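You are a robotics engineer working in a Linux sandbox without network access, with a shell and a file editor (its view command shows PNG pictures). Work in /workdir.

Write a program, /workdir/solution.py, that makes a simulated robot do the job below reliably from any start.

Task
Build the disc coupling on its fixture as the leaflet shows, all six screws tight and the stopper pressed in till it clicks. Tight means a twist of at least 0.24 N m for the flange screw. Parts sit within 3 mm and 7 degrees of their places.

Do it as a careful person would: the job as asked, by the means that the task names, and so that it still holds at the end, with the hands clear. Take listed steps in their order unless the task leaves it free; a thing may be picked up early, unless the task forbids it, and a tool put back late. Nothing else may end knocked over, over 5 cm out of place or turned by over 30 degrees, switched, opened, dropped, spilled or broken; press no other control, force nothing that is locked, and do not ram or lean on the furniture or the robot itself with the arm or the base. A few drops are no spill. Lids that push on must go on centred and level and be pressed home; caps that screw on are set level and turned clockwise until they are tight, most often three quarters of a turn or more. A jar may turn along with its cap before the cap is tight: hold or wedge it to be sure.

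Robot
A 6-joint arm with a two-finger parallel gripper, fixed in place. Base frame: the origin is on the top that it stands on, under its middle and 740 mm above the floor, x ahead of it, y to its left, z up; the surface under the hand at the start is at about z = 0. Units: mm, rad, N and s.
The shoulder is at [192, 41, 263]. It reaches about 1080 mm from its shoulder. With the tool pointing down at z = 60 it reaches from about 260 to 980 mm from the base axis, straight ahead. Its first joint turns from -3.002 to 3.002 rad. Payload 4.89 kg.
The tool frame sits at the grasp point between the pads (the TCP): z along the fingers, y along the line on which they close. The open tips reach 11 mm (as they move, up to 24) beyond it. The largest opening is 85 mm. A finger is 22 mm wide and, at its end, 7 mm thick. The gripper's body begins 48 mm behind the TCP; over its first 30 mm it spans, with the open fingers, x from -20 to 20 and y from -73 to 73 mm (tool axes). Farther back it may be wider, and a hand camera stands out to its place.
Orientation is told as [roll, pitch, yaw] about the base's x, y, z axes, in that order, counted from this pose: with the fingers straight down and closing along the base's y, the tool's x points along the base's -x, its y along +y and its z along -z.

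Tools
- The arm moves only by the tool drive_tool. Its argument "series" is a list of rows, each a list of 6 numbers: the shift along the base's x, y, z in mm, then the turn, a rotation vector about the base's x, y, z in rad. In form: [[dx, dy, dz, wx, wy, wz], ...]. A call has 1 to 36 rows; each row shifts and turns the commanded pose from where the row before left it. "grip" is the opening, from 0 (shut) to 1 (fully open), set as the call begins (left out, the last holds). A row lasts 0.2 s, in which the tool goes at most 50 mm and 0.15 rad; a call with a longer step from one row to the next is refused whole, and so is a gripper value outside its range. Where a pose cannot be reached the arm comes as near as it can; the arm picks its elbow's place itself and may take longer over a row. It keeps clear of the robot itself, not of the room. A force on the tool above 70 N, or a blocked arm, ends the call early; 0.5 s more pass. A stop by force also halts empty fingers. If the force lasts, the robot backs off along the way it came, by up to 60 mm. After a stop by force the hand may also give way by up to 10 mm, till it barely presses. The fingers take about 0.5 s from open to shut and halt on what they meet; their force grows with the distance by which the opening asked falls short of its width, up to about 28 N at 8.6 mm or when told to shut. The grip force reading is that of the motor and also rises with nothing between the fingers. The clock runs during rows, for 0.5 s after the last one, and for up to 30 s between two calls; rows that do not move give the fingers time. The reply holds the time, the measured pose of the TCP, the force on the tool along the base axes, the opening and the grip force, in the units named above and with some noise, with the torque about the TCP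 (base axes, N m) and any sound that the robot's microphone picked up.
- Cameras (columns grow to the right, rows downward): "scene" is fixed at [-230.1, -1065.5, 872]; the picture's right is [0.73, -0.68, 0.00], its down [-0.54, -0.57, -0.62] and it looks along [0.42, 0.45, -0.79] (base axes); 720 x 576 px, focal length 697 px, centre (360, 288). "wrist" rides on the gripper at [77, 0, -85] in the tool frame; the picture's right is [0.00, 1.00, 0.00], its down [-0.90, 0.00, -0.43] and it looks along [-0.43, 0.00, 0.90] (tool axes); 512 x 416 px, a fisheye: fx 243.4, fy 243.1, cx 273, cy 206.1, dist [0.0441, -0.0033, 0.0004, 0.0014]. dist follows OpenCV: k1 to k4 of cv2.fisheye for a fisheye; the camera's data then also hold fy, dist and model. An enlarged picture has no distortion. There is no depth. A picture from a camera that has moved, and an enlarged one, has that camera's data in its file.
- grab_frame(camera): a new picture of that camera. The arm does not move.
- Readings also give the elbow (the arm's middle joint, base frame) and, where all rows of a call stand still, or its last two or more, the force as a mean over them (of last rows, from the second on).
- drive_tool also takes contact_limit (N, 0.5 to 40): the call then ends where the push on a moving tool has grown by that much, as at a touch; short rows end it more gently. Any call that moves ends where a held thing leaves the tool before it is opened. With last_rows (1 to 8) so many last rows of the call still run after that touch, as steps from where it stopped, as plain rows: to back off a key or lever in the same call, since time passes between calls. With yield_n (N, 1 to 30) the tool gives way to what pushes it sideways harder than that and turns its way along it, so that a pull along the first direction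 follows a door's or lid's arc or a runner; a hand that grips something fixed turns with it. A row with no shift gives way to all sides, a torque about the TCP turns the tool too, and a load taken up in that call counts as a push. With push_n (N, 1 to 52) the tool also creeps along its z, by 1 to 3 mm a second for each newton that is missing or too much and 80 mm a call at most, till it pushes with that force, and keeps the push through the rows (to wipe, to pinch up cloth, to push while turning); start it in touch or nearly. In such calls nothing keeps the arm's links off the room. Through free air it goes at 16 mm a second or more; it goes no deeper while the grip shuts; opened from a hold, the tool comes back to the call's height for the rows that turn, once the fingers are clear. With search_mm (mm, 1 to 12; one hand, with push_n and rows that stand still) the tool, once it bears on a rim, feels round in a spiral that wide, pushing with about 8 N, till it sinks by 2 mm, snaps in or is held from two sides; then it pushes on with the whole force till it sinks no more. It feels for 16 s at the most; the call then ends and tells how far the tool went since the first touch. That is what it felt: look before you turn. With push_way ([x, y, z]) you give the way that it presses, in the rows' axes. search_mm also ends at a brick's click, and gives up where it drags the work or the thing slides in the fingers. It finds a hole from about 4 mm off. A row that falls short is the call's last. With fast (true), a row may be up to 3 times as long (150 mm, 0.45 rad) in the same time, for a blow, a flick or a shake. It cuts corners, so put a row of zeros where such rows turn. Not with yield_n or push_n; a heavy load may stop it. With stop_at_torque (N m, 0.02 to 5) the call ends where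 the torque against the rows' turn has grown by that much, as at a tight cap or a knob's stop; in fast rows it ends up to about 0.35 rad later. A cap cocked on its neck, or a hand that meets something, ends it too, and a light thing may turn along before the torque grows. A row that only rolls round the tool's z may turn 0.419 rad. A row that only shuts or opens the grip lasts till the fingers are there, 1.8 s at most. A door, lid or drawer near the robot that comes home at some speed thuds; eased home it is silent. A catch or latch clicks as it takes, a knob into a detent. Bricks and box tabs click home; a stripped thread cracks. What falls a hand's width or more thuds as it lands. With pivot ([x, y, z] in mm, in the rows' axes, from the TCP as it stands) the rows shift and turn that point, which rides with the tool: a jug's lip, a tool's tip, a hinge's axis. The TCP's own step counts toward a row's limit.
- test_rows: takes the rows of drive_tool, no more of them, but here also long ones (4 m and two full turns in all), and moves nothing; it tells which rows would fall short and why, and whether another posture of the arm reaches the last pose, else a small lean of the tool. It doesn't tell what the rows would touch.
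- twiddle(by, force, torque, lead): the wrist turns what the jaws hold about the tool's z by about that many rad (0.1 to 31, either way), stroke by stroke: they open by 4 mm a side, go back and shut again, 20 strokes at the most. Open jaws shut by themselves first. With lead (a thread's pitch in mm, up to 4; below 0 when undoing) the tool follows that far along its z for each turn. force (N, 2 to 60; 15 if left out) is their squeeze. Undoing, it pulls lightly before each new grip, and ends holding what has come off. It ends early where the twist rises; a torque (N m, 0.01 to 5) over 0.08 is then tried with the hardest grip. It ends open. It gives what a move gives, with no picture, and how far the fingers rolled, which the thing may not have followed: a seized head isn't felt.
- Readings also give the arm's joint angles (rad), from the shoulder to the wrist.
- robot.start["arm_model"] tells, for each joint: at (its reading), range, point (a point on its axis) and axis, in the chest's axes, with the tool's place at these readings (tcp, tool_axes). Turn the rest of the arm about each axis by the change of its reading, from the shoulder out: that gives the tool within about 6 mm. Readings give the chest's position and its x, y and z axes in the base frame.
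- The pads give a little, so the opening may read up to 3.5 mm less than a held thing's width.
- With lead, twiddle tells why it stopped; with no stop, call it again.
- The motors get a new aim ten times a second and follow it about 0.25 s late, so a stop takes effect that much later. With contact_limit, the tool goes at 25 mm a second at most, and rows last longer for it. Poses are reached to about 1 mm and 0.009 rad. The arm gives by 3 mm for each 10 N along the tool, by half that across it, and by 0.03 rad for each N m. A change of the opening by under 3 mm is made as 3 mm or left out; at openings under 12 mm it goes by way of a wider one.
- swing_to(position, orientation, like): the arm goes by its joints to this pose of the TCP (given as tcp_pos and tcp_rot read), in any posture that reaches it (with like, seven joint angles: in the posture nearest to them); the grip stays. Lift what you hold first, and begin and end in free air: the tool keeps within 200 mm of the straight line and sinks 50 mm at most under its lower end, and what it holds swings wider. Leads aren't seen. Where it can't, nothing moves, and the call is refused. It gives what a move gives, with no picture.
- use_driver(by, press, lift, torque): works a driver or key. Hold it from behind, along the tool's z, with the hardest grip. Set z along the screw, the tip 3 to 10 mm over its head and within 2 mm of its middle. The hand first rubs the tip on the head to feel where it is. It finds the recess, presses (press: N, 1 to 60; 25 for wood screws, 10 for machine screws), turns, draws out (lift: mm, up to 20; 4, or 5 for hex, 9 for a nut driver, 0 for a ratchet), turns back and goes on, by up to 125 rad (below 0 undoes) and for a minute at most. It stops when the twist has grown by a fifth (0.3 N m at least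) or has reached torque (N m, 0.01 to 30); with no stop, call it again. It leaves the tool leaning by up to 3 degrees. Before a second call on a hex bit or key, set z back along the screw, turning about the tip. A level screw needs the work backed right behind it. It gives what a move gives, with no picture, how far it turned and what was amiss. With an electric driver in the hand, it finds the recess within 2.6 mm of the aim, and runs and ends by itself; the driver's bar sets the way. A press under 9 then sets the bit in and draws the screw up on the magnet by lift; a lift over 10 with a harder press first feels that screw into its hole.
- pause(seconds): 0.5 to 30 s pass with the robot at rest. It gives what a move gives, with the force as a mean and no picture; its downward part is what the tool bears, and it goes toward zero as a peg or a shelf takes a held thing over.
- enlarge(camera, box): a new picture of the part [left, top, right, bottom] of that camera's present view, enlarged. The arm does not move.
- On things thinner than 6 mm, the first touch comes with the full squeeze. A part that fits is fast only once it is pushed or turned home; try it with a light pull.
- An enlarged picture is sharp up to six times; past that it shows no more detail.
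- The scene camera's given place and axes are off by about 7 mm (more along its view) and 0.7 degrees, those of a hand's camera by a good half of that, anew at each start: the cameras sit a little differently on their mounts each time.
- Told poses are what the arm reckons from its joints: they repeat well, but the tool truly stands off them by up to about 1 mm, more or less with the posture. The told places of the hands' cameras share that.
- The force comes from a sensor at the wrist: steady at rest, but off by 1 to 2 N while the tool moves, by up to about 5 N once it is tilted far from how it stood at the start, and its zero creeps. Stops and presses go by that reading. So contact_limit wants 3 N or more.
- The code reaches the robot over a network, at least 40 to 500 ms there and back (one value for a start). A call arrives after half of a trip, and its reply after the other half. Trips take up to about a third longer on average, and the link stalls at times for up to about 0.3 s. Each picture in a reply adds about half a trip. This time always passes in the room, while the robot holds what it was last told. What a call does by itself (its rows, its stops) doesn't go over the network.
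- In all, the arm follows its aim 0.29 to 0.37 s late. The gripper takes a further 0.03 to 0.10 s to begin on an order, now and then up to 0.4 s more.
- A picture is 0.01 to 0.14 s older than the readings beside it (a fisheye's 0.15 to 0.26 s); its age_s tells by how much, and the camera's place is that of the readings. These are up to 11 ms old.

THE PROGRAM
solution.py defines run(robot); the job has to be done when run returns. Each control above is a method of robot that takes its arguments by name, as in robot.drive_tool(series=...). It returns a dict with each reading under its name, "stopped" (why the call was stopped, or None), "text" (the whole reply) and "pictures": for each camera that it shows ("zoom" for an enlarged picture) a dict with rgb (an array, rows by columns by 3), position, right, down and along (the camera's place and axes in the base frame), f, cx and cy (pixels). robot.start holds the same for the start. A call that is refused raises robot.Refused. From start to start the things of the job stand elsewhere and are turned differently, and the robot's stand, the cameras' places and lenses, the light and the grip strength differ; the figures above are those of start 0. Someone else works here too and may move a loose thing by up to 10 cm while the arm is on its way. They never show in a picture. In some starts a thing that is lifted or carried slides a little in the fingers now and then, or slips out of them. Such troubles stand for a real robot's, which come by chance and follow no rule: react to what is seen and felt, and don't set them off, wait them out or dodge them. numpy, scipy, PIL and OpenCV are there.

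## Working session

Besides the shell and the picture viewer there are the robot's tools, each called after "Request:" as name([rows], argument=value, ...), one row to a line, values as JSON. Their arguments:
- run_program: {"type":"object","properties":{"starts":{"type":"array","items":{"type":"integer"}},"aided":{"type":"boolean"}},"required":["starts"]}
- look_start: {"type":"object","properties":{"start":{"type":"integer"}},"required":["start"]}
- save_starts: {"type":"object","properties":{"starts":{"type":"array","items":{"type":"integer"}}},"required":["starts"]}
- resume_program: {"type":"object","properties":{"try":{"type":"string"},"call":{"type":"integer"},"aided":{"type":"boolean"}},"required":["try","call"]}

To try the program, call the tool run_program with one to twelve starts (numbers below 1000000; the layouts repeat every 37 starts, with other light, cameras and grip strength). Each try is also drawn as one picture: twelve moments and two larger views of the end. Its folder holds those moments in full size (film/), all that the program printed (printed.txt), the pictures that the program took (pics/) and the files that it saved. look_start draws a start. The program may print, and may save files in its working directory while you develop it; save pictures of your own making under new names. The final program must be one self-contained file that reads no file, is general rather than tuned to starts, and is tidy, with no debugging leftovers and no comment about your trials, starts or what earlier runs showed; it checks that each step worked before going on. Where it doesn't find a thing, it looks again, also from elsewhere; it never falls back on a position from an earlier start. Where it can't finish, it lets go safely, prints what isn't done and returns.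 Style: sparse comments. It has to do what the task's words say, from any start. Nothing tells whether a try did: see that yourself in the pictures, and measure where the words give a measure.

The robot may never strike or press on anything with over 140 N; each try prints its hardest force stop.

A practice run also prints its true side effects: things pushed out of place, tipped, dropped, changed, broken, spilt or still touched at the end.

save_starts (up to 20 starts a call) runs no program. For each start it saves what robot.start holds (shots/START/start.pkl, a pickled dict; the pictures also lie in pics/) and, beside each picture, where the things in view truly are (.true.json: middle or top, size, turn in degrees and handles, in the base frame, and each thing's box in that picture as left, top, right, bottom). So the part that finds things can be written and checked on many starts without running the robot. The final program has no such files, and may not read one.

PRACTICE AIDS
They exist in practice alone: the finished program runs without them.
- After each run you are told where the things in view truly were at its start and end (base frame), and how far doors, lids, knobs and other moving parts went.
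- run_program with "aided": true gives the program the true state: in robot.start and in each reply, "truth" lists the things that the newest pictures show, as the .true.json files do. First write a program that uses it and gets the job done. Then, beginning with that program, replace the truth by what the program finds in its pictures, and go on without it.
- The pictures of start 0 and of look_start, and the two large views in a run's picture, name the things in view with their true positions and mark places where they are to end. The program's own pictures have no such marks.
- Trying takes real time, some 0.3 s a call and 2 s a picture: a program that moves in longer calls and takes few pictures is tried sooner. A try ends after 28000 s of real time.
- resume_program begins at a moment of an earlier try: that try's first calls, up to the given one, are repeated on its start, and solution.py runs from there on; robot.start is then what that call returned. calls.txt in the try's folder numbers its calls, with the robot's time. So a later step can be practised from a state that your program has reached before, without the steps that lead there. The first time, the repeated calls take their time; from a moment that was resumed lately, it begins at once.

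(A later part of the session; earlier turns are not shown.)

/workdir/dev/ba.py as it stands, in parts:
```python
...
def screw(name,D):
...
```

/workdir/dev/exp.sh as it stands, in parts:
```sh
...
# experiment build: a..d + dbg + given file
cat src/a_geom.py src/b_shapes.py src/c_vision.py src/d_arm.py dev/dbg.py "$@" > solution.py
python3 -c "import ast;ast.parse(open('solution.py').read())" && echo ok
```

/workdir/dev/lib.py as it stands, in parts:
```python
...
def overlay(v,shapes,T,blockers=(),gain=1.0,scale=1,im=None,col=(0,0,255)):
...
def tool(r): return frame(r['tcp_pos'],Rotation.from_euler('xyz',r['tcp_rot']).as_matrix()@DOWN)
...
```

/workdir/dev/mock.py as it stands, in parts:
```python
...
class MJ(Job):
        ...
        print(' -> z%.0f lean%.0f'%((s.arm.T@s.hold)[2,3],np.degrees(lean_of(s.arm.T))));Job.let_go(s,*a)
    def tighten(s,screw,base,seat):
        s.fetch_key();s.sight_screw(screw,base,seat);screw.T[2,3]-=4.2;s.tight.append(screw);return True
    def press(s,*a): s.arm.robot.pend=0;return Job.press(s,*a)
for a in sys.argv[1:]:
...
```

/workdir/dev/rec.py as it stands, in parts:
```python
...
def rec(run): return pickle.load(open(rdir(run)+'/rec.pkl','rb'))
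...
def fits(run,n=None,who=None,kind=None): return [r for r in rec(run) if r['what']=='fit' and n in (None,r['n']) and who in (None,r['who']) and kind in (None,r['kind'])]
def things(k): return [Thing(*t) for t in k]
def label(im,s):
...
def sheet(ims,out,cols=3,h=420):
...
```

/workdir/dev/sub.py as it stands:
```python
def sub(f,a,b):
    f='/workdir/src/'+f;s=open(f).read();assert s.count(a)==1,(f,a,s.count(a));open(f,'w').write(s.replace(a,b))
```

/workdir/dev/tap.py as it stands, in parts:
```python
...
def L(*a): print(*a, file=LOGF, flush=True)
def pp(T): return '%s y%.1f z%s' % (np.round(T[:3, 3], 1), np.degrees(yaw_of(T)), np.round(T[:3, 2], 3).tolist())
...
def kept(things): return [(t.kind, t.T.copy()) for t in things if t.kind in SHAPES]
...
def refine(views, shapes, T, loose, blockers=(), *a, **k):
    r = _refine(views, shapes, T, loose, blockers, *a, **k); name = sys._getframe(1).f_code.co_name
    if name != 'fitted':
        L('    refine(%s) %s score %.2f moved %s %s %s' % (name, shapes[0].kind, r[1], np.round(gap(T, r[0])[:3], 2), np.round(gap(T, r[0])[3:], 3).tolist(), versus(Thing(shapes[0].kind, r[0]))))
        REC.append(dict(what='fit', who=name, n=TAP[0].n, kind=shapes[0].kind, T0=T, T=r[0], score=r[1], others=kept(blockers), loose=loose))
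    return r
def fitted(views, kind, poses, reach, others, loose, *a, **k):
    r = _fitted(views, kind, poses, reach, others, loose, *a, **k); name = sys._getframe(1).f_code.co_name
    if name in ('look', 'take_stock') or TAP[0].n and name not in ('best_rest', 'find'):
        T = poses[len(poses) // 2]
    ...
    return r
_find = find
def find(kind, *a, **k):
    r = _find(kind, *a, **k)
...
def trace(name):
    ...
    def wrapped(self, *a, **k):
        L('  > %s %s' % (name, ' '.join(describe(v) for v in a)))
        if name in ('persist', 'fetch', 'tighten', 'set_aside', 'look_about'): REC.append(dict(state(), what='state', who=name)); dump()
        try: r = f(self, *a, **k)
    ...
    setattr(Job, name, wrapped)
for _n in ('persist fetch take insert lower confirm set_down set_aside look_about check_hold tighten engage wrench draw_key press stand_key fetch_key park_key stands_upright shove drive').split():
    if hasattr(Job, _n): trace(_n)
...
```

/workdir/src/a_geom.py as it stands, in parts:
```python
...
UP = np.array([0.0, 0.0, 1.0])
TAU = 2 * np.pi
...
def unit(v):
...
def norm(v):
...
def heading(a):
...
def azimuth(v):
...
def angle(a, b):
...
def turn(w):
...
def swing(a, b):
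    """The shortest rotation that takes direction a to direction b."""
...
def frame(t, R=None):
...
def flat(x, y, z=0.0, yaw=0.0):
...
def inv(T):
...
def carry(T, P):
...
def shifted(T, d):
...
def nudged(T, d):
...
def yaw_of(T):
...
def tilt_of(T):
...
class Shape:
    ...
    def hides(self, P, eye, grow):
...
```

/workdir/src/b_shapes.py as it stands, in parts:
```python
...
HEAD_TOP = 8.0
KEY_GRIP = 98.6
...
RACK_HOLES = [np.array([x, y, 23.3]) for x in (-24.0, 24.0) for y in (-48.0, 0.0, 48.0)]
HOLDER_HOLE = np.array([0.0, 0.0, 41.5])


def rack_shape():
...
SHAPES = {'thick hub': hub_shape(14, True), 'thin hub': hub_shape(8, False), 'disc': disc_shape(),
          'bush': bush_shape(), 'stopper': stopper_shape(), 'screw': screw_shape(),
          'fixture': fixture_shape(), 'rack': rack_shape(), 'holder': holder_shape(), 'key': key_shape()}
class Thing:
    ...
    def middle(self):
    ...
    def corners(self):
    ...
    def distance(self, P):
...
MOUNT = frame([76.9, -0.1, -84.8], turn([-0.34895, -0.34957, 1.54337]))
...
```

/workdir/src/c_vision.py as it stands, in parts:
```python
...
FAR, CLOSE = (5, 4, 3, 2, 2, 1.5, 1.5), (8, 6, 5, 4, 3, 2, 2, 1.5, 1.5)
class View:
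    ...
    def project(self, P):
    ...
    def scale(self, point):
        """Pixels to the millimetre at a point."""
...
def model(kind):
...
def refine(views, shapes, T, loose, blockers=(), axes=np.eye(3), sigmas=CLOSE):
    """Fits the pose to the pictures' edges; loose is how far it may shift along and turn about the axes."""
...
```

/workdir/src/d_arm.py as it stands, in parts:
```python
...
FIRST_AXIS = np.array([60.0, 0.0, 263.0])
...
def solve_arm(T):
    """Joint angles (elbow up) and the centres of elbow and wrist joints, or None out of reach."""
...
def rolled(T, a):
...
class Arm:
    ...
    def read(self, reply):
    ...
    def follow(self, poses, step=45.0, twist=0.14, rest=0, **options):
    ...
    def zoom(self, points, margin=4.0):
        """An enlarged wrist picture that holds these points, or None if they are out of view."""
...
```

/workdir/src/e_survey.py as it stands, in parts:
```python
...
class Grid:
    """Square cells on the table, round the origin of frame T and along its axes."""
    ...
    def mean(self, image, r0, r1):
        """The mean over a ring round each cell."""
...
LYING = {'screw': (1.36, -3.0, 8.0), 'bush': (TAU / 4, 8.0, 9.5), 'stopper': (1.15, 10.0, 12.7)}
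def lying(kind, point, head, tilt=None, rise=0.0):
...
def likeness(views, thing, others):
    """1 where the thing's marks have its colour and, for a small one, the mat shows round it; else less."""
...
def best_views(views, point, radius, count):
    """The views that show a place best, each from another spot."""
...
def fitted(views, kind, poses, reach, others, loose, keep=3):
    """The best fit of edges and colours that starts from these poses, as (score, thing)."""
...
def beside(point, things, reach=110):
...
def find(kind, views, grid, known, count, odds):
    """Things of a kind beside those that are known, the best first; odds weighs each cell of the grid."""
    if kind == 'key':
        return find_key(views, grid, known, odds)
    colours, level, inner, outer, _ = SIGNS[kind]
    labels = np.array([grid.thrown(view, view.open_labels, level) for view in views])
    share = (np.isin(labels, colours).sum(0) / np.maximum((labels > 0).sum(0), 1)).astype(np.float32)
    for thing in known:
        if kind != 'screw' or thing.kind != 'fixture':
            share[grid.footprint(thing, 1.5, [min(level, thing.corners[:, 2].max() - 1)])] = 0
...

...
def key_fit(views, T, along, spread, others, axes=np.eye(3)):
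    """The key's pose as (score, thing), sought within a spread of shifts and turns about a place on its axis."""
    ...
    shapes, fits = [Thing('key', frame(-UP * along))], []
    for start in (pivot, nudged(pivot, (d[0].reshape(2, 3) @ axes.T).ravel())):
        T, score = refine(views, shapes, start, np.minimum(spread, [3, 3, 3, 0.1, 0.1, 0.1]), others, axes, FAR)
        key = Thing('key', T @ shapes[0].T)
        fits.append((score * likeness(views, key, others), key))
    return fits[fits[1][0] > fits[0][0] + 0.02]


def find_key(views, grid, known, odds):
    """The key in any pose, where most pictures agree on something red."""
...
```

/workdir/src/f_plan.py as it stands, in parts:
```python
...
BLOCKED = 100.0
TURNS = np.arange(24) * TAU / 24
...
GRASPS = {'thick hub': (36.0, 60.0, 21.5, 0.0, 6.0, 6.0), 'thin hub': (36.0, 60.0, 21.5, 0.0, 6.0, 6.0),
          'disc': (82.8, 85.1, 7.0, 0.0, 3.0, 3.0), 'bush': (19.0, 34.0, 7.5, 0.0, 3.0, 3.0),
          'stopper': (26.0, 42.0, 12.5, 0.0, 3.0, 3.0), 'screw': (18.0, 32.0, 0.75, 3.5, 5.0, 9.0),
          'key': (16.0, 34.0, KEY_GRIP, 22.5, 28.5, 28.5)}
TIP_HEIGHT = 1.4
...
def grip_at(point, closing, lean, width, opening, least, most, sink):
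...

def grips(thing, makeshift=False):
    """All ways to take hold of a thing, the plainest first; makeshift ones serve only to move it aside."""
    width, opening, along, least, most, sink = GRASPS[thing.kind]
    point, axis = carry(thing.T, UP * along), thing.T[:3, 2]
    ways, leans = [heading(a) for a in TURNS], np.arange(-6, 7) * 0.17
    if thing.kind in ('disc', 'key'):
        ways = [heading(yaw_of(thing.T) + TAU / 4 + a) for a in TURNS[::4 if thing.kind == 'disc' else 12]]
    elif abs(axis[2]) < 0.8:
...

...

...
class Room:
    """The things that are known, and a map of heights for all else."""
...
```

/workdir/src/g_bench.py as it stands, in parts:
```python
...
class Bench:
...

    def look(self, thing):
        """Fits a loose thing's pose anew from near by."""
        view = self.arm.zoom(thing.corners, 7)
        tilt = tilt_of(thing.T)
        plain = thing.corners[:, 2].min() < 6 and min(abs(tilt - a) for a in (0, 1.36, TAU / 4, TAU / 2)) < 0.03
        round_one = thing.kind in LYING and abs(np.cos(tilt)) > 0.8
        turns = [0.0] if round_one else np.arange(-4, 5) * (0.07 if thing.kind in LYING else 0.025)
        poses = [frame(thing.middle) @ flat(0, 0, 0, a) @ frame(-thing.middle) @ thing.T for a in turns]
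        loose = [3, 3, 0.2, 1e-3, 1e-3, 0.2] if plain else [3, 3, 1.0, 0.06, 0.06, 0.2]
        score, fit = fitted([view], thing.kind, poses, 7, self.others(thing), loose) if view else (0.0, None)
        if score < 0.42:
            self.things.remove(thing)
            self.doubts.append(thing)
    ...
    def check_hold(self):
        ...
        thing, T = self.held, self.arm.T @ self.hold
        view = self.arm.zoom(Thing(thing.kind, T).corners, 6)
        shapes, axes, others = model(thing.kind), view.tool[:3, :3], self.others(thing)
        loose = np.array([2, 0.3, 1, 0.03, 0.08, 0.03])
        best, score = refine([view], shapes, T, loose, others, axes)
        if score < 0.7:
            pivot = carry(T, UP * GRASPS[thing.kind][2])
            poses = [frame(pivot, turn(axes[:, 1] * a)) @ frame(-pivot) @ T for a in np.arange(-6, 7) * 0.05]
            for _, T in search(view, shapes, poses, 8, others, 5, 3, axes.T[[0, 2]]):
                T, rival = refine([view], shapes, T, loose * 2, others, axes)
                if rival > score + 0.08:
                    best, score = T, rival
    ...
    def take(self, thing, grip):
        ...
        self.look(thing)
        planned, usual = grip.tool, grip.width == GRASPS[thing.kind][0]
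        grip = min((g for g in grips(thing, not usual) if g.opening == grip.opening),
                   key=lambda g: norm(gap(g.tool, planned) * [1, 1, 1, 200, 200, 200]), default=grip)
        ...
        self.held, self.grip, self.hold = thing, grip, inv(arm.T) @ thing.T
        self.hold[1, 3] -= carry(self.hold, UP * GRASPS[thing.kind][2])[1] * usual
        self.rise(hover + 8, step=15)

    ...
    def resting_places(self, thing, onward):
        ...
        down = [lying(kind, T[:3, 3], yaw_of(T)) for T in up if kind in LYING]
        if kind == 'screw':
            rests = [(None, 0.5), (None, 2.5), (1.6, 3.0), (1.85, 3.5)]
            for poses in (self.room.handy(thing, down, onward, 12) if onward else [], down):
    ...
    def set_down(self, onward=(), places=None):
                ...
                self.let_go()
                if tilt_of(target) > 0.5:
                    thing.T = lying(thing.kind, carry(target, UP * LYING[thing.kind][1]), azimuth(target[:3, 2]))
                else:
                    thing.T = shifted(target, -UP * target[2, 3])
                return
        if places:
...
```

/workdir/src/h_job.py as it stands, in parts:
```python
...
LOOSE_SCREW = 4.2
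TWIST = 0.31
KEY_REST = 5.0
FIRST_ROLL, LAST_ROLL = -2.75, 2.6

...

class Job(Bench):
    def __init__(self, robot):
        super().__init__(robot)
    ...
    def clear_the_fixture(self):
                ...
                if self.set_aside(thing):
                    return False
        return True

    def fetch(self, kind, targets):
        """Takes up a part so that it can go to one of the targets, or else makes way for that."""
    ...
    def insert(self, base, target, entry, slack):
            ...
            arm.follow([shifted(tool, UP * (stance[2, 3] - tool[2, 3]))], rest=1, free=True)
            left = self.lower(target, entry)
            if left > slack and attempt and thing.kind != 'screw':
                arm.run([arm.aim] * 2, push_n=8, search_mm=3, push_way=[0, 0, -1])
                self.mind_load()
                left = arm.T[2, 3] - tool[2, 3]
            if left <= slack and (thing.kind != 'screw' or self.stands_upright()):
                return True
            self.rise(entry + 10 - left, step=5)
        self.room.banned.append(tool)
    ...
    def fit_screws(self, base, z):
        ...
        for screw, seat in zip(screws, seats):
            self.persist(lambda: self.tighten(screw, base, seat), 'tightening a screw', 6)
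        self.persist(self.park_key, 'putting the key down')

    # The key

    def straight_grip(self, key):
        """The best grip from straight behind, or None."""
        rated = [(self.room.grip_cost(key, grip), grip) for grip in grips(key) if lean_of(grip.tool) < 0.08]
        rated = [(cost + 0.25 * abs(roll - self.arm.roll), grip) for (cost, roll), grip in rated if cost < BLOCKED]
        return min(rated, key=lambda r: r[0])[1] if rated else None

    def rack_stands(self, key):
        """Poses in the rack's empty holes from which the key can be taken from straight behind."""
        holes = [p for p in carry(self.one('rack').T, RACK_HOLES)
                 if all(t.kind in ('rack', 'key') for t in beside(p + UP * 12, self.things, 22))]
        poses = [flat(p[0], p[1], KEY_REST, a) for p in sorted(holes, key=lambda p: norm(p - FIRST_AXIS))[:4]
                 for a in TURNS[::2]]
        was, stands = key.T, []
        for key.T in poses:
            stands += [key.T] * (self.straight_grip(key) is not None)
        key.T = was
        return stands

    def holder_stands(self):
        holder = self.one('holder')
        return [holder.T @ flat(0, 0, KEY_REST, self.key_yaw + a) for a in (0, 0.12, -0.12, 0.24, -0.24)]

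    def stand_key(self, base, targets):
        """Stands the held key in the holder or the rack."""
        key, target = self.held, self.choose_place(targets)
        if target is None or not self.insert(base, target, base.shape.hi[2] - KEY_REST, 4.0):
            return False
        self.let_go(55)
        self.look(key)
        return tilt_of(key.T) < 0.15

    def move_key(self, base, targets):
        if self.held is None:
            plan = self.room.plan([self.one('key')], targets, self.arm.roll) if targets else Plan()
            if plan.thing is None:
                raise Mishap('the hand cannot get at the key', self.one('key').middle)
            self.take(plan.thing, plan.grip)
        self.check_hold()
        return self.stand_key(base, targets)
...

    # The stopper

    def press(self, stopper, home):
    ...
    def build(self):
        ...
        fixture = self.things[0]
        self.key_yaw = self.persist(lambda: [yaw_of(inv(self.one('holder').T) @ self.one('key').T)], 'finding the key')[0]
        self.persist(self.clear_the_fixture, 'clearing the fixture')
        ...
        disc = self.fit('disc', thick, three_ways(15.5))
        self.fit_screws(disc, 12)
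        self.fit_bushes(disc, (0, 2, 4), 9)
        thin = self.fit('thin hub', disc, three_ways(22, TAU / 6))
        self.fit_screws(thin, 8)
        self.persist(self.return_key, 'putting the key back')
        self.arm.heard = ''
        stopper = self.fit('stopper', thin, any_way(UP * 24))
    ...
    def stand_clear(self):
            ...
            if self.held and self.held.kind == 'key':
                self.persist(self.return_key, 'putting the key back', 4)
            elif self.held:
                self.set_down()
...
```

```bash
cd /workdir/dev && cp -r ../src /tmp/src_before_key && python3 - <<'E'
from sub import sub
# ---- shapes
sub('b_shapes.py',"""HOLDER_HOLE = np.array([0.0, 0.0, 41.5])
""","""HOLDER_HOLE = np.array([0.0, 0.0, 41.5])
KEY_REST = 5.0
""")
sub('h_job.py',"KEY_REST = 5.0\n","")
# ---- key fit: the start keeps its tilt unless the picture tells otherwise
sub('e_survey.py',"""    for start in (pivot, nudged(pivot, (d[0].reshape(2, 3) @ axes.T).ravel())):
        T, score = refine(views, shapes, start, np.minimum(spread, [3, 3, 3, 0.1, 0.1, 0.1]), others, axes, FAR)
        key = Thing('key', T @ shapes[0].T)
        fits.append((score * likeness(views, key, others), key))
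    return fits[fits[1][0] > fits[0][0] + 0.02]
""","""    for start, give in ((pivot, 0.007), (nudged(pivot, (d[0].reshape(2, 3) @ axes.T).ravel()), 0.1)):
        T, score = refine(views, shapes, start, np.minimum(spread, [3, 3, 3, give, give, 0.1]), others, axes, FAR)
        key = Thing('key', T @ shapes[0].T)
        fits.append((score * likeness(views, key, others), key))
    return fits[fits[1][0] > fits[0][0] + 0.03]
""")
# ---- grips
sub('f_plan.py',"""'screw': (18.0, 32.0, 0.75, 3.5, 5.0, 9.0),
          'key': (16.0, 34.0, KEY_GRIP, 22.5, 28.5, 28.5)}""","""'screw': (18.0, 32.0, 0.75, 3.5, 5.0, 9.0)}""")
sub('f_plan.py',"""def grips(thing, makeshift=False):
    \"\"\"All ways to take hold of a thing, the plainest first; makeshift ones serve only to move it aside.\"\"\"
""","""def tip_shows(hold):
    \"\"\"True if the camera sees past the handle to the tip of a key that is held like this.\"\"\"
    eye = carry(inv(hold), MOUNT[:3, 3])
    return not SHAPES['key'].hides((3.1 * unit(eye * [1, 1, 0]) + UP * 4)[None], eye, 0.0)[0]


def key_grips(key):
    \"\"\"By the handle's sides or else by its ends, the leans counted from straight behind.\"\"\"
    point, (x, y, z), found = carry(key.T, UP * KEY_GRIP), key.T[:3, :3].T, []
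    by_sides = (16.0, 34.0, 12.0, 28.5 if z[2] > 0.8 else 17.0, 40.0)
    for closing, sizes, extra in ((y, by_sides, 0), (x, (72.0, 85.1, 3.0, 10.0, 40.0), 12)):
        for way in (closing, -closing) if abs(closing[2]) < 0.72 else ():
            down = unit(way * way[2] - UP)
            leans = np.arctan2(np.cross(z, down) @ way, -z @ down) + np.arange(-22, 23) * 0.113
            for grip in (grip_at(point, way, lean, *sizes) for lean in leans[np.abs(leans) < 1.15]):
                found.append(grip._replace(cost=grip.cost + extra + 3 * (not tip_shows(inv(grip.tool) @ key.T))))
    return sorted(found, key=lambda grip: grip.cost)


def grips(thing, makeshift=False):
    \"\"\"All ways to take hold of a thing, the plainest first; makeshift ones serve only to move it aside.\"\"\"
    if thing.kind == 'key':
        return key_grips(thing)
""")
sub('f_plan.py',"""    if thing.kind in ('disc', 'key'):
        ways = [heading(yaw_of(thing.T) + TAU / 4 + a) for a in TURNS[::4 if thing.kind == 'disc' else 12]]""",
"""    if thing.kind == 'disc':
        ways = [heading(yaw_of(thing.T) + TAU / 4 + a) for a in TURNS[::4]]""")
# ---- bench
sub('g_bench.py',"""    def look(self, thing):
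        \"\"\"Fits a loose thing's pose anew from near by.\"\"\"
        view = self.arm.zoom(thing.corners, 7)
        tilt = tilt_of(thing.T)
        plain = thing.corners[:, 2].min() < 6 and min(abs(tilt - a) for a in (0, 1.36, TAU / 4, TAU / 2)) < 0.03
        round_one = thing.kind in LYING and abs(np.cos(tilt)) > 0.8
        turns = [0.0] if round_one else np.arange(-4, 5) * (0.07 if thing.kind in LYING else 0.025)
        poses = [frame(thing.middle) @ flat(0, 0, 0, a) @ frame(-thing.middle) @ thing.T for a in turns]
        loose = [3, 3, 0.2, 1e-3, 1e-3, 0.2] if plain else [3, 3, 1.0, 0.06, 0.06, 0.2]
        score, fit = fitted([view], thing.kind, poses, 7, self.others(thing), loose) if view else (0.0, None)
        if score < 0.42:
""","""    def key_stand(self, key):
        \"\"\"The rack or holder that the key stands in and its hole there, or two times None.\"\"\"
        for base in self.loose('holder', 'rack'):
            for hole in RACK_HOLES if base.kind == 'rack' else [HOLDER_HOLE]:
                local = carry(inv(key.T) @ base.T, hole)
                if key is not self.held and tilt_of(key.T) < 0.3 and norm(local[:2]) < 12 and local[2] > 8:
                    return base, hole
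        return None, None

    def fit_key(self, key):
        \"\"\"A key that stands in a hole may lean about the middle of that hole.\"\"\"
        base, hole = self.key_stand(key)
        T, along, spread = key.T, KEY_GRIP, [5, 5, 4, 0.12, 0.12, 0.15]
        if base:
            self.look(base)
            along, spread = (hole[2] - KEY_REST) / 2, [0.6, 0.6, 0.5, 0.08, 0.08, 0.15]
            T = frame(carry(base.T, hole - UP * along), T[:3, :3]) @ frame(-UP * along)
        view = self.arm.zoom(key.corners, 16)
        return key_fit([view], T, along, spread, self.others(key)) if view else (0.0, None)

    def fit_part(self, thing):
        view = self.arm.zoom(thing.corners, 7)
        tilt = tilt_of(thing.T)
        plain = thing.corners[:, 2].min() < 6 and min(abs(tilt - a) for a in (0, 1.36, TAU / 4, TAU / 2)) < 0.03
        round_one = thing.kind in LYING and abs(np.cos(tilt)) > 0.8
        turns = [0.0] if round_one else np.arange(-4, 5) * (0.07 if thing.kind in LYING else 0.025)
        poses = [frame(thing.middle) @ flat(0, 0, 0, a) @ frame(-thing.middle) @ thing.T for a in turns]
        loose = [3, 3, 0.2, 1e-3, 1e-3, 0.2] if plain else [3, 3, 1.0, 0.06, 0.06, 0.2]
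        return fitted([view], thing.kind, poses, 7, self.others(thing), loose) if view else (0.0, None)

    def look(self, thing):
        \"\"\"Fits a loose thing's pose anew from near by.\"\"\"
        score, fit = self.fit_key(thing) if thing.kind == 'key' else self.fit_part(thing)
        if score < (0.6 if thing.kind == 'key' else 0.42):
""")
sub('g_bench.py',"""        view = self.arm.zoom(Thing(thing.kind, T).corners, 6)
        shapes, axes, others = model(thing.kind), view.tool[:3, :3], self.others(thing)
        loose = np.array([2, 0.3, 1, 0.03, 0.08, 0.03])
        best, score = refine([view], shapes, T, loose, others, axes)
        if score < 0.7:
""","""        view = self.arm.zoom(Thing(thing.kind, T).corners, 6)
        shapes, axes, others = model(thing.kind), view.tool[:3, :3], self.others(thing)
        loose = np.array([2, 0.3, 1, 0.03, 0.08, 0.03])
        if thing.kind == 'key':
            score, key = key_fit([view], T, KEY_GRIP, [6, 0.3, 6, 0.01, 0.2, 0.02], others, axes)
            best = key.T
        else:
            best, score = refine([view], shapes, T, loose, others, axes)
        if score < 0.7 and thing.kind != 'key':
""")
sub('g_bench.py',"""        planned, usual = grip.tool, grip.width == GRASPS[thing.kind][0]
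        grip = min((g for g in grips(thing, not usual) if g.opening == grip.opening),""","""        planned = grip.tool
        grip = min((g for g in grips(thing, True) if g.opening == grip.opening),""")
sub('g_bench.py',"""        self.hold[1, 3] -= carry(self.hold, UP * GRASPS[thing.kind][2])[1] * usual
""","""        self.hold[1, 3] = (inv(grip.tool) @ thing.T)[1, 3]
""")
E
grep -n "GRASPS" ../src/*.py
```

```text
../src/f_plan.py:10:GRASPS = {'thick hub': (36.0, 60.0, 21.5, 0.0, 6.0, 6.0), 'thin hub': (36.0, 60.0, 21.5, 0.0, 6.0, 6.0),
../src/f_plan.py:63:    width, opening, along, least, most, sink = GRASPS[thing.kind]
../src/g_bench.py:259:            pivot = carry(T, UP * GRASPS[thing.kind][2])
```

```bash
cd /workdir/dev && python3 - <<'E'
from sub import sub
sub('g_bench.py',"""        if kind == 'screw':
            rests =""","""        if kind == 'key':
            down = [T @ frame(UP * z, turn([0, tilt, 0]) @ turn(UP * (roll + a))) @ frame(-thing.shape.middle)
                    for z, tilt, roll in ((6.5, 1.52, TAU / 4), (21.5, 1.24, 0)) for a in (0, TAU / 2) for T in up[:24]]
            yield self.room.handy(thing, down[:24] + down[48:72], onward, 12) if onward else []
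            yield down
        elif kind == 'screw':
            rests =""")
sub('g_bench.py',"""                if tilt_of(target) > 0.5:
                    thing.T = lying(thing.kind, carry(target, UP * LYING[thing.kind][1]), azimuth(target[:3, 2]))
                else:
                    thing.T = shifted(target, -UP * target[2, 3])
""","""                if tilt_of(target) < 0.5:
                    thing.T = shifted(target, -UP * target[2, 3])
                elif thing.kind in LYING:
                    thing.T = lying(thing.kind, carry(target, UP * LYING[thing.kind][1]), azimuth(target[:3, 2]))
""")
s=open('../src/h_job.py').read()
a=s.index("    # The key\n");b=s.index("    # The stopper\n")
s=s[:a]+'''    # The key

    def straight_grip(self, key):
        """The best grip from straight behind, or None."""
        rated = [(self.room.grip_cost(key, grip), grip) for grip in grips(key)
                 if is_straight(inv(grip.tool) @ key.T, 0.05)]
        rated = [(cost + 0.25 * abs(roll - self.arm.roll), grip) for (cost, roll), grip in rated if cost < BLOCKED]
        return min(rated, key=lambda r: r[0])[1] if rated else None

    def rack_stands(self, key):
        """Poses in the rack's empty holes from which the key can be taken from straight behind."""
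        holes = [p for p in carry(self.one('rack').T, RACK_HOLES)
                 if all(t.kind in ('rack', 'key') for t in beside(p + UP * 12, self.things, 22))]
        poses = [flat(p[0], p[1], KEY_REST, a) for p in sorted(holes, key=lambda p: norm(p - FIRST_AXIS))[:4]
                 for a in TURNS[::2]]
        was, stands = key.T, []
        for key.T in poses:
            stands += [key.T] * (self.straight_grip(key) is not None)
        key.T = was
        return stands

    def holder_stands(self):
        x, y, _ = self.one('holder').middle
        return [flat(x, y, KEY_REST, self.key_yaw + a) for a in (0, 0.12, -0.12, 0.24, -0.24)]

    def move_key(self, home):
        """Stands the key in the holder if that is asked for and can be reached, else in the rack."""
        key, rack = self.one('key'), self.one('rack')
        spare = self.rack_stands(key)
        stands = [(self.one('holder'), self.holder_stands()),
                  (rack, self.room.handy(key, spare, self.holder_stands(), 12))] if home else []
        stands.append((rack, spare))
        if self.held is None:
            plans = (self.room.plan([key], targets, self.arm.roll, makeshift=True) for _, targets in stands if targets)
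            plan = next((plan for plan in plans if plan.thing), None)
            if plan:
                self.take(key, plan.grip)
            elif not self.set_aside(key, spare):
                raise Mishap('the hand cannot get at the key', key.middle)
        if self.held:
            self.check_hold()
            for base, targets in stands:
                target = self.choose_place(targets)
                if target is not None:
                    if self.insert(base, target, base.shape.hi[2] - KEY_REST, 4.0):
                        self.let_go(55)
                        self.look(key)
                    return
            self.set_down(spare)

    def stow_key(self, *kinds):
        """Brings the key to stand in the holder or, if that is named too, in the rack."""
        def step():
            if self.key_stand(self.one('key'))[0] in self.loose(*kinds):
                return True
            self.move_key(True)
        self.persist(step, 'putting the key away')

    def fetch_key(self):
        """One step towards holding the key along the hand's axis; True once it is."""
        key = self.one('key')
        grip = None if self.held else self.straight_grip(key)
        if grip:
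            self.take(key, grip)
        elif not (self.held and is_straight(self.hold)):
            self.move_key(False)
        return self.held is key

    # Screws

    def key_pose(self, tip, roll):
        """The tool's pose that stands the key upright with its tip at a point and the last joint at roll."""
        R = upright_tool(tip, 0.0)[:3, :3]
        for _ in range(2):
            R = swing(R @ self.hold[:3, 2], UP) @ R
            T = frame(tip - R @ self.hold[:3, 3], R)
            R = turn(-UP * (roll - solve_arm(T)[0][5])) @ R
        return frame(tip - R @ self.hold[:3, 3], R)

    def key_turned(self, by):
        return self.arm.aim @ rolled(self.hold, -by) @ inv(self.hold)

    @property
    def tip(self):
        return carry(self.arm.T, self.hold[:3, 3])

    def sight_screw(self, screw, base, seat):
        """Holds the key over the screw and finds both from there; False if the key has slid too far."""
        pose = self.key_pose(carry(base.T, seat + UP * (HEAD_TOP + 18)), FIRST_ROLL)
        self.go(shifted(pose, -8 * pose[:3, 0]))
        if not self.check_hold() or not is_straight(self.hold):
            return False
        T, score = self.refit(base, [0.7, 0.7, 0.1, 1e-3, 1e-3, 0.02])
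        hole = carry(T if score > 0.3 else base.T, seat)
        screw.T = frame([hole[0], hole[1], screw.T[2, 3]])
        T, score = self.refit(screw, [0.6, 0.6, 0.1, 1e-4, 1e-4, 1e-4])
        if score > 0.35 and norm((T - screw.T)[:2, 3]) < 1.6:
            screw.T[:2, 3] = T[:2, 3]
        return True

    def stroke(self, screw, base, seat):
        """Turns the screw as far as the wrist goes; True once it is tight."""
        if not (self.fetch_key() and self.sight_screw(screw, base, seat)):
            return False
        arm, top = self.arm, carry(base.T, seat)[2] + HEAD_TOP
        axis, zero = screw.T[:3, 3] * [1, 1, 0], np.r_[arm.force, arm.torque]
        arm.follow([self.key_pose(axis + UP * (top + LOOSE_SCREW + 4), FIRST_ROLL)], step=8, rest=2, free=True)
        arm.follow([self.key_pose(axis + UP * (top - 8), FIRST_ROLL)], step=1.5, contact_limit=4)
        self.mind_load()
        head = np.clip(self.tip[2], screw.T[2, 3] + HEAD_TOP, top + LOOSE_SCREW + 1)
        twist = self.wrench(zero[5]) if self.run_down(axis, head, top, zero[5]) else None
        screw.T[2, 3] = (max(head - (arm.roll - FIRST_ROLL) * LEAD, top) if twist is None else top) - HEAD_TOP
        slack = self.draw_key(top + 18, zero)
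        arm.run([rolled(arm.aim, a) for a in np.linspace(0, FIRST_ROLL - arm.roll, 15)[1:]], free=True)
        return twist is not None and twist - max(slack, zero[5]) > TWIST - 0.025

    def run_down(self, axis, head, top, zero):
        """Turns with a light press, feeling round for the recess; True when the twist rises with the key in it."""
        arm = self.arm
        for wobble in (0.0, 1.0, 1.8):
            if self.tip[2] < top - 8.5:
                return False
            tip, roll = carry(arm.aim, self.hold[:3, 3]), solve_arm(arm.aim)[0][5]
            sunk = self.tip[2] < head - 3.5
            tip[:2] = tip[:2] if sunk else axis[:2]
            poses = [self.key_pose(tip + (not sunk) * wobble * np.sin(np.pi * k / 18) * heading(k * TAU / 6),
                                   roll + 0.098 * k) for k in range(1, 19)]
            if not arm.run(poses, push_n=8, stop_at_torque=0.1) or arm.torque[2] - zero > 0.08:
                for back in (0.0, -0.1):
                    arm.run([self.key_turned(back)] * 5, push_n=8)
                    self.mind_load()
                    if self.tip[2] < top - 2.5:
                        return True
                break
        return False

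    def wrench(self, zero):
        """Turns in small steps until two readings in a row show enough twist; gives their mean."""
        arm, twists = self.arm, [zero, self.arm.torque[2]]
        while min(twists[-2:]) < zero + TWIST and len(twists) < 20 and arm.roll < 2.95:
            by = np.clip((zero + TWIST + 0.02 - twists[-1]) / 2.0, 0.012, 0.1)
            arm.follow([self.key_turned(by)], twist=0.05, rest=2)
            twists.append(arm.torque[2])
        return np.mean(twists[-2:])

    def draw_key(self, level, zero):
        """Eases the twist and draws the key out without lifting the work; gives the torque's reading at rest."""
        arm = self.arm
        ease = max(arm.torque[2] - zero[5], 0) / 6.5
        for back in (ease + 0.09, 0.05, -0.1, 0.14, -0.09):
            arm.follow([shifted(self.key_turned(-back), UP * 0.35 * (arm.force[2] - zero[2]))], twist=0.05, rest=1)
            arm.follow([shifted(arm.aim, UP * 7.5)], step=2, rest=3)
            if arm.force[2] - zero[2] > -2.6:
                break
            arm.follow([shifted(arm.aim, UP * -7.5)], step=2, rest=2)
        slack = arm.torque[2]
        self.rise(max(level - self.tip[2], 3), step=8)
        return (slack + arm.torque[2]) / 2

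'''+s[b:]
open('../src/h_job.py','w').write(s)
sub('h_job.py',"""            self.persist(lambda: self.tighten(screw, base, seat), 'tightening a screw', 6)
        self.persist(self.park_key, 'putting the key down')
""","""            self.persist(lambda: self.stroke(screw, base, seat), 'tightening a screw', 24)
            self.tight.append(screw)
""")
sub('h_job.py',"""        self.fit_screws(disc, 12)
""","""        self.fit_screws(disc, 12)
        self.stow_key('holder', 'rack')
""")
sub('h_job.py',"""        self.persist(self.return_key, 'putting the key back')
        self.arm.heard""","""        self.stow_key('holder')
        self.arm.heard""")
sub('h_job.py',"""                self.persist(self.return_key, 'putting the key back', 4)
""","""                self.stow_key('holder')
""")
sub('h_job.py',"[yaw_of(inv(self.one('holder').T) @ self.one('key').T)]","[yaw_of(self.one('key').T)]")
sub('h_job.py',"""TWIST = 0.31
""","""TWIST = 0.30
""")
sub('h_job.py',"FIRST_ROLL, LAST_ROLL = -2.75, 2.6","FIRST_ROLL = -2.75")
sub('h_job.py',"""class Job(Bench):
""","""def is_straight(hold, tilt=0.12):
    \"\"\"True for a key that sits deep between the pads, near the hand's axis and with its tip in sight.\"\"\"
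    handle = carry(hold, UP * KEY_GRIP)
    return angle(hold[:3, 2], -UP) < tilt and abs(hold[0, 0]) > 0.9 and abs(handle[0]) < 8 and handle[2] < 8 and \\
        tip_shows(hold)


class Job(Bench):
""")
sub('h_job.py',"""                return False
        raise Mishap('the hand cannot get at the %s' % kind, parts[0].middle)
""","""                return False
        self.stow_key('holder')
        raise Mishap('the hand cannot get at the %s' % kind, parts[0].middle)
""")
sub('h_job.py',"""            left = self.lower(target, entry)
            if left > slack and attempt and thing.kind != 'screw':
""","""            left = self.lower(target, entry)
            if thing.kind == 'key':
                for x, y in ((1.7, 0), (-1.7, 0), (0, 1.5), (0, -1.5), (3.4, 0), (-3.4, 0)):
                    if left > slack:
                        self.rise(entry + 3 - left, step=5)
                        left = self.lower(shifted(target, target[:3, :2] @ [x, y]), entry)
            elif left > slack and attempt and thing.kind != 'screw':
""")
E
sed -i "s/check_hold tighten engage wrench draw_key press stand_key fetch_key park_key stands_upright shove drive/check_hold stroke run_down wrench draw_key press move_key stow_key stands_upright shove/; s/'persist', 'fetch', 'tighten', 'set_aside', 'look_about'/'persist', 'fetch', 'stroke', 'set_aside', 'look_about', 'move_key'/" tap.py
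python3 - <<'E'
s=open('/workdir/dev/tap.py').read()
s=s.replace("""    if name != 'fitted':
""","""    if name not in ('fitted', 'key_fit'):
""").replace("if name in ('look', 'take_stock')","if name in ('fit_part', 'take_stock')")
s=s.replace("_find = find\n","""_key_fit = key_fit
def key_fit(views, T, along, spread, others, *a):
    r = _key_fit(views, T, along, spread, others, *a); name = sys._getframe(1).f_code.co_name
    if name in ('fit_key', 'check_hold'):
        if name == 'fit_key': L('    key_fit %.2f %s' % (r[0], pp(r[1].T)))
        else: L('    key_fit %.2f' % r[0])
        REC.append(dict(what='fit', who=name, n=TAP[0].n, kind='key', T0=T, T=r[1].T, score=r[0], others=kept(others), loose=spread))
    return r
_find = find
""")
open('/workdir/dev/tap.py','w').write(s)
s=open('/workdir/dev/mock.py').read()
s=s.replace("""    def tighten(s,screw,base,seat):
        s.fetch_key();s.sight_screw(screw,base,seat);screw.T[2,3]-=4.2;s.tight.append(screw);return True
""","""    def stroke(s,screw,base,seat):
        if not(s.fetch_key() and s.sight_screw(screw,base,seat)): return False
        screw.T[2,3]-=4.2;return True
""")
open('/workdir/dev/mock.py','w').write(s)
E
cat > t23.py <<'E'
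# offline test of fit_key (in hole) and find_key on recorded pictures
from rec import *
class B(Bench):
    def __init__(s): s.built=[];s.held=None
    def look(s,t): pass
ims=[]
for run in ('20:0','20:23','20:29'):
    for f in fits(run,None,'look','key'):
        v=view(run,f['n']);b=B();key=Thing('key',f['T0']);b.things=things(f['others'])+[key]
        class A: zoom=staticmethod(lambda *a:v)
        b.arm=A;base,hole=b.key_stand(key);s,k=b.fit_key(key)
        print(run,f['n'],base and base.kind,'%.2f (old %.2f)'%(s,f['score']),pp(k.T),'shows',tip_shows(inv(v.tool)@k.T))
        ims.append(label(overlay(v,model('key'),k.T,things(f['others']),col=(0,255,0),gain=1.2),'%s %d %.2f'%(run,f['n'],s)))
sheet(ims,'o',8,200)
E
python3 t23.py
```

```text
20:0 206 holder 0.97 (old 0.96) [ 339.78 -940.22    5.29] yaw90.0 z[-0.002 -0.001  1.   ] shows True
20:0 228 rack 0.90 (old 0.94) [ 337.97 -804.61    5.25] yaw89.8 z[0.003 0.003 1.   ] shows True
20:0 230 rack 0.96 (old 0.95) [ 337.77 -804.61    5.47] yaw89.8 z[0.002 0.003 1.   ] shows FalseTraceback (most recent call last):
  File "/workdir/dev/t23.py", line 11, in <module>
    b.arm=A;base,hole=b.key_stand(key);s,k=b.fit_key(key)
                                           ~~~~~~~~~^^^^^
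  File "<string>", line 1592, in fit_key
  File "<string>", line 1072, in key_fit
TypeError: list indices must be integers or slices, not numpy.bool
```

```bash
cd /workdir/dev && python3 - <<'E'
from sub import sub
sub('e_survey.py',"    return fits[fits[1][0] > fits[0][0] + 0.03]\n","    return fits[1] if fits[1][0] > fits[0][0] + 0.03 else fits[0]\n")
E
python3 t23.py
```

```text
20:0 206 holder 0.97 (old 0.96) [ 339.78 -940.22    5.29] yaw90.0 z[-0.002 -0.001  1.   ] shows True
20:0 228 rack 0.90 (old 0.94) [ 337.97 -804.61    5.25] yaw89.8 z[0.003 0.003 1.   ] shows True
20:0 230 rack 0.96 (old 0.95) [ 337.77 -804.61    5.47] yaw89.8 z[0.002 0.003 1.   ] shows False
20:0 273 rack 0.95 (old 0.79) [ 337.97 -804.11    4.9 ] yaw119.6 z[-0.012 -0.133  0.991] shows True
20:0 275 rack 0.96 (old 0.72) [ 337.7  -804.28    5.  ] yaw119.5 z[-0.007 -0.131  0.991] shows True
20:0 378 rack 0.96 (old 0.95) [ 331.37 -807.5     4.94] yaw121.4 z[0.017 0.013 1.   ] shows False
20:0 380 rack 0.96 (old 0.94) [ 330.78 -806.61    5.24] yaw121.3 z[0.023 0.006 1.   ] shows False
20:0 444 rack 0.23 (old 0.15) [ 331.5  -755.22    5.84] yaw121.5 z[ 0.12  -0.155  0.981] shows True
20:0 460 None 0.31 (old 0.23) [ 473.95 -289.54   16.52] yaw52.9 z[0.103 0.421 0.901] shows True
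20:23 213 holder 0.96 (old 0.95) [ 320.18 -853.68    5.04] yaw67.8 z[-0.002  0.001  1.   ] shows False
20:23 348 rack 0.93 (old 0.65) [ 387.19 -704.03    4.66] yaw121.3 z[ 0.045 -0.092  0.995] shows True
20:23 350 rack 0.94 (old 0.68) [ 386.31 -703.75    4.97] yaw121.5 z[ 0.053 -0.095  0.994] shows True
20:23 367 rack 0.94 (old 0.78) [ 387.07 -702.9     5.75] yaw120.7 z[-0.02  -0.029  0.999] shows False
20:23 369 rack 0.93 (old 0.79) [ 387.85 -703.14    5.45] yaw120.9 z[-0.027 -0.028  0.999] shows False
20:23 453 rack 0.93 (old 0.93) [ 386.5  -703.32    4.39] yaw120.4 z[-0.024 -0.005  1.   ] shows False
20:23 455 rack 0.94 (old 0.94) [ 385.35 -703.71    5.01] yaw120.5 z[-0.013 -0.004  1.   ] shows False
20:23 488 holder 0.96 (old 0.92) [ 319.43 -854.63    4.91] yaw74.3 z[0.006 0.029 1.   ] shows False
20:23 635 holder 0.96 (old 0.92) [ 320.88 -853.43    5.29] yaw74.3 z[-0.007  0.017  1.   ] shows False
20:23 837 rack 0.18 (old 0.06) [ 383.46 -655.58    5.17] yaw124.7 z[ 0.119 -0.037  0.992] shows False
20:29 215 holder 0.97 (old 0.96) [392.59 885.79   5.52] yaw26.3 z[ 0.005 -0.001  1.   ] shows False
20:29 229 rack 0.97 (old 0.97) [295.87 772.49   5.13] yaw29.4 z[0.005 0.003 1.   ] shows False
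20:29 231 rack 0.97 (old 0.96) [295.8  772.31   5.08] yaw29.5 z[0.004 0.001 1.   ] shows False
20:29 419 rack 0.97 (old 0.90) [227.39 772.55   5.15] yaw-88.2 z[-0.007  0.002  1.   ] shows False
20:29 580 rack 0.96 (old 0.86) [226.98 773.12   5.37] yaw-89.1 z[ 0.061 -0.089  0.994] shows False
20:29 725 rack 0.10 (old 0.05) [300.44 773.51   4.94] yaw-29.5 z[0.001 0.006 1.   ] shows False
```

View /workdir/v/o.png

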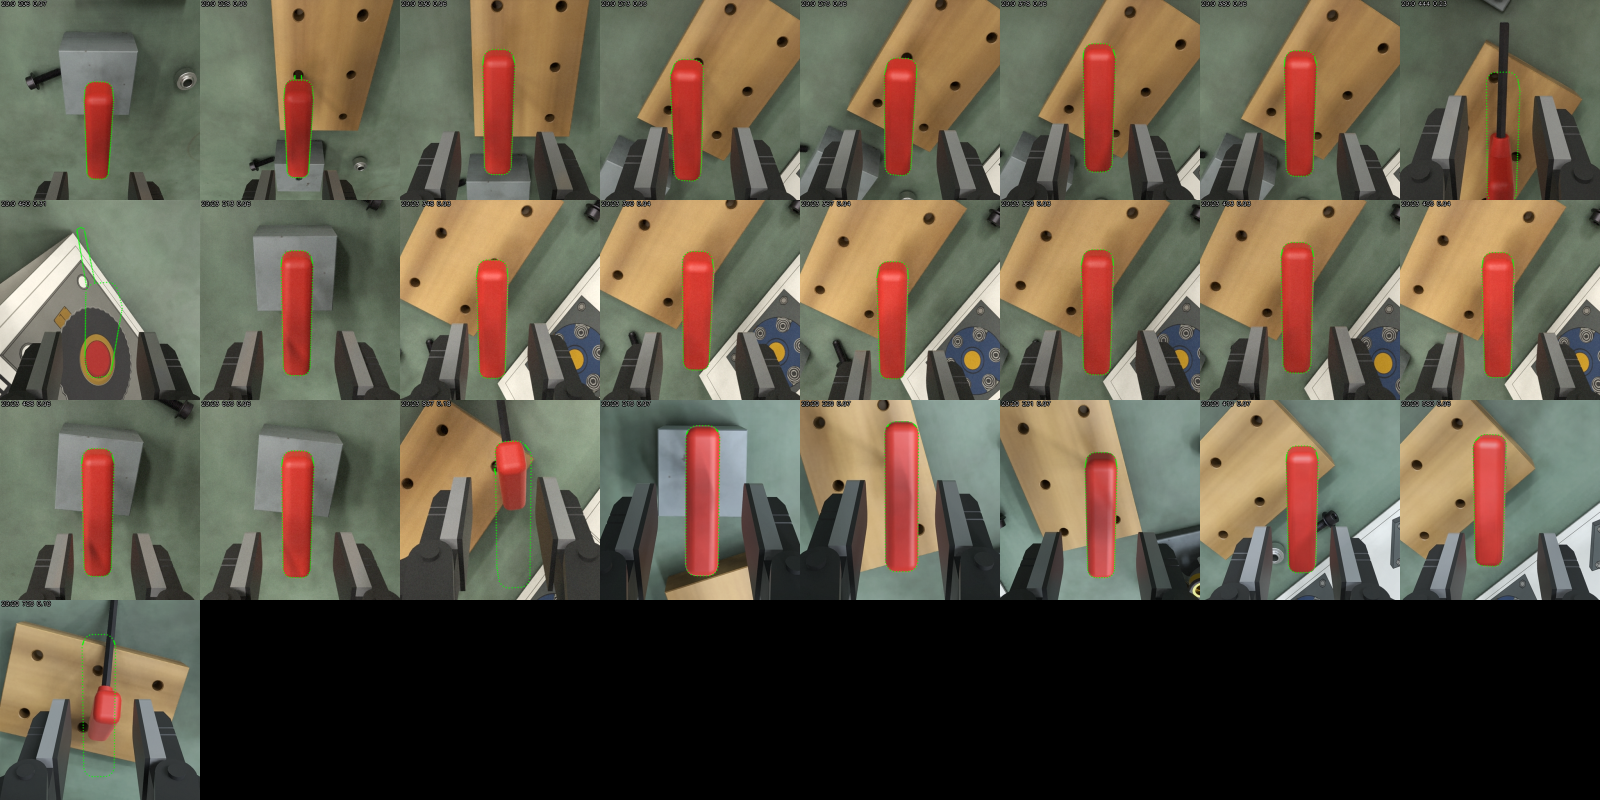

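```bash
cd /workdir/dev && cat t14.py | head -40; cat > t24.py <<'E'
from rec import *
ims=[]
for run in ('20:0','20:23','20:29'):
    R=rec(run);groups=[];cur=None;state=None
    for r in R:
        if r['what']=='state':
            state=r
            if r['who']=='look_about': cur=[r,[]];groups.append(cur)
        if r['what']=='pic' and 'scan' in r['who']:
            if not groups: groups.append([None,[]])
            groups[-1][1].append(r['n'])
    st=[r for r in R if r['what']=='state' and r['things']][0];groups[0][0]=st
    for s,ns in groups:
        known=[t for t in things(s['things']) if t.kind!='key'];grid=Grid(known[0].T,2.5)
        H=[r for r in R if r['what']=='heights'][0]['H'].astype(float);room=Room(Grid(known[0].T,5.),H,known)
        away=np.linalg.norm(grid.points-known[0].T[:3,3],axis=2);odds=(np.clip(1.55-away/600,0,1)*(away<600)*(room.leaflet.distance(grid.points)>5)).astype(np.float32)
        for sub in ([ns] if s is st else [ns[:6],ns[:12],ns]):
            views=[view(run,n,s['mount']) for n in sub];t=time.time();f=find_key(views,grid,known,odds)
            print(run,sub[0],len(sub),'%.1fs'%(time.time()-t),*['%.2f %s mid%s'%(a,pp(k.T),k.middle.round(0)) for a,k in f])
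            if f:
                k=f[0][1];v=best_views(views,k.middle,60,1)[0];im=overlay(v,model('key'),k.T,scale=2,col=(0,255,0),gain=1.2);uv=v.project(k.middle)*2;r=int(75*v.scale(k.middle)*2)
                ims.append(label(cv2.getRectSubPix(im,(2*r,2*r),tuple(uv)),'%s %d+%d %.2f'%(run,sub[0],len(sub),f[0][0])))
sheet(ims,'o',7,220)
E
python3 t24.py
```

```text
from lib import *
for s in map(int,sys.argv[1:]):
    L=load('018_start%d'%s);t0=time.time()
    m,kn=pickle.load(open('/workdir/runs/018_start%d/found.pkl'%s,'rb'))
    W=[View(p,m,85) for t,r,p in L if t.startswith('tile')]
    known=[Thing(*k) for k in kn[:4]];tr=truth(s);g=Grid(known[0].T,2.5);g5=Grid(known[0].T,5.)
    H=heights_seen(W,g5)
    for t in known: H[g5.footprint(t,12)]=0
    sc,lf=find_leaflet(W,g5,H);print('START',s,'leaflet %.2f'%sc,pp(inv(known[0].T)@lf.T));known.append(lf)
    for kind,n,tries in (('thick hub',1,3),('thin hub',1,2),('disc',1,3),('stopper',1,4),('screw',6,10),('bush',6,12)):
        f=find(kind,W,g,known,tries,g.within(known[0].middle,520));line=''
        for k,(sc,t) in enumerate(f[:n+2]):
            c=[norm((t.middle-x['centre'])) for x in tr if NAMES[x['name']]==kind]
            line+=(' | ' if k==n else ' ')+'%.2f'%sc+'(%.1f'%min(c)+(' t%.0f'%np.degrees(tilt_of(t.T)) if abs(tilt_of(t.T)-1.36*(kind=='screw'))>.03 else '')+')'
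        if n>1 or kind=='stopper': print('  %-9s %4.1fs'%(kind,time.time()-t0),line)
        known+=[t for sc,t in f[:n]]
    pickle.dump((m,[(t.kind,t.T) for t in known]),open('/workdir/runs/018_start%d/found2.pkl'%s,'wb'))
20:0 10 42 2.4s 0.93 [ 338.19 -939.19    6.01] yaw90.1 z[ 0.016 -0.009  1.   ] mid[ 339. -940.   60.]
20:0 446 6 0.7s 0.51 [ 406.33 -893.46   29.75] yaw123.7 z[-0.435  0.887  0.153] mid[ 383. -845.   38.]
20:0 446 12 1.3s 0.80 [ 314.58 -720.18   61.1 ] yaw101.8 z[ 0.501 -0.865 -0.011] mid[ 342. -767.   61.]
20:0 446 12 1.2s 0.80 [ 314.58 -720.18   61.1 ] yaw101.8 z[ 0.501 -0.865 -0.011] mid[ 342. -767.   61.]
20:0 462 6 0.6s 0.69 [ 469.84 -123.83  111.8 ] yaw43.0 z[ 0.346 -0.91  -0.228] mid[ 489. -173.   99.]
20:0 462 12 0.7s 0.69 [ 470.31 -123.73  111.81] yaw43.2 z[ 0.342 -0.91  -0.232] mid[ 489. -173.   99.]
20:0 462 48 2.5s 0.86 [ 313.76 -719.24   61.22] yaw-66.2 z[ 0.504 -0.864 -0.004] mid[ 341. -766.   61.]
20:0 518 6 0.6s 0.86 [ 324.92 -737.34   37.32] yaw125.5 z[ 0.502 -0.86  -0.09 ] mid[ 352. -784.   32.]
20:0 518 12 1.2s 0.88 [ 314.23 -719.28   60.67] yaw-7.3 z[ 0.502 -0.865  0.001] mid[ 341. -766.   61.]
20:0 518 48 2.4s 0.74 [ 314.12 -719.25   60.5 ] yaw-71.3 z[ 0.502 -0.865  0.003] mid[ 341. -766.   61.]
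20:23 10 42 2.2s 0.93 [ 319.9  -853.59    6.29] yaw67.7 z[0.001 0.    1.   ] mid[ 320. -854.   61.]
20:23 66 6 0.6s 0.84 [441.46 -44.95 128.03] yaw-144.6 z[ 0.388 -0.855 -0.345] mid[462. -91. 109.]Traceback (most recent call last):
  File "/workdir/dev/t24.py", line 21, in <module>
    k=f[0][1];v=best_views(views,k.middle,60,1)[0];im=overlay(v,model('key'),k.T,scale=2,col=(0,255,0),gain=1.2);uv=v.project(k.middle)*2;r=int(75*v.scale(k.middle)*2)
                ~~~~~~~~~~~~~~~~~~~~~~~~~~~~~~~^^^
IndexError: list index out of range
```

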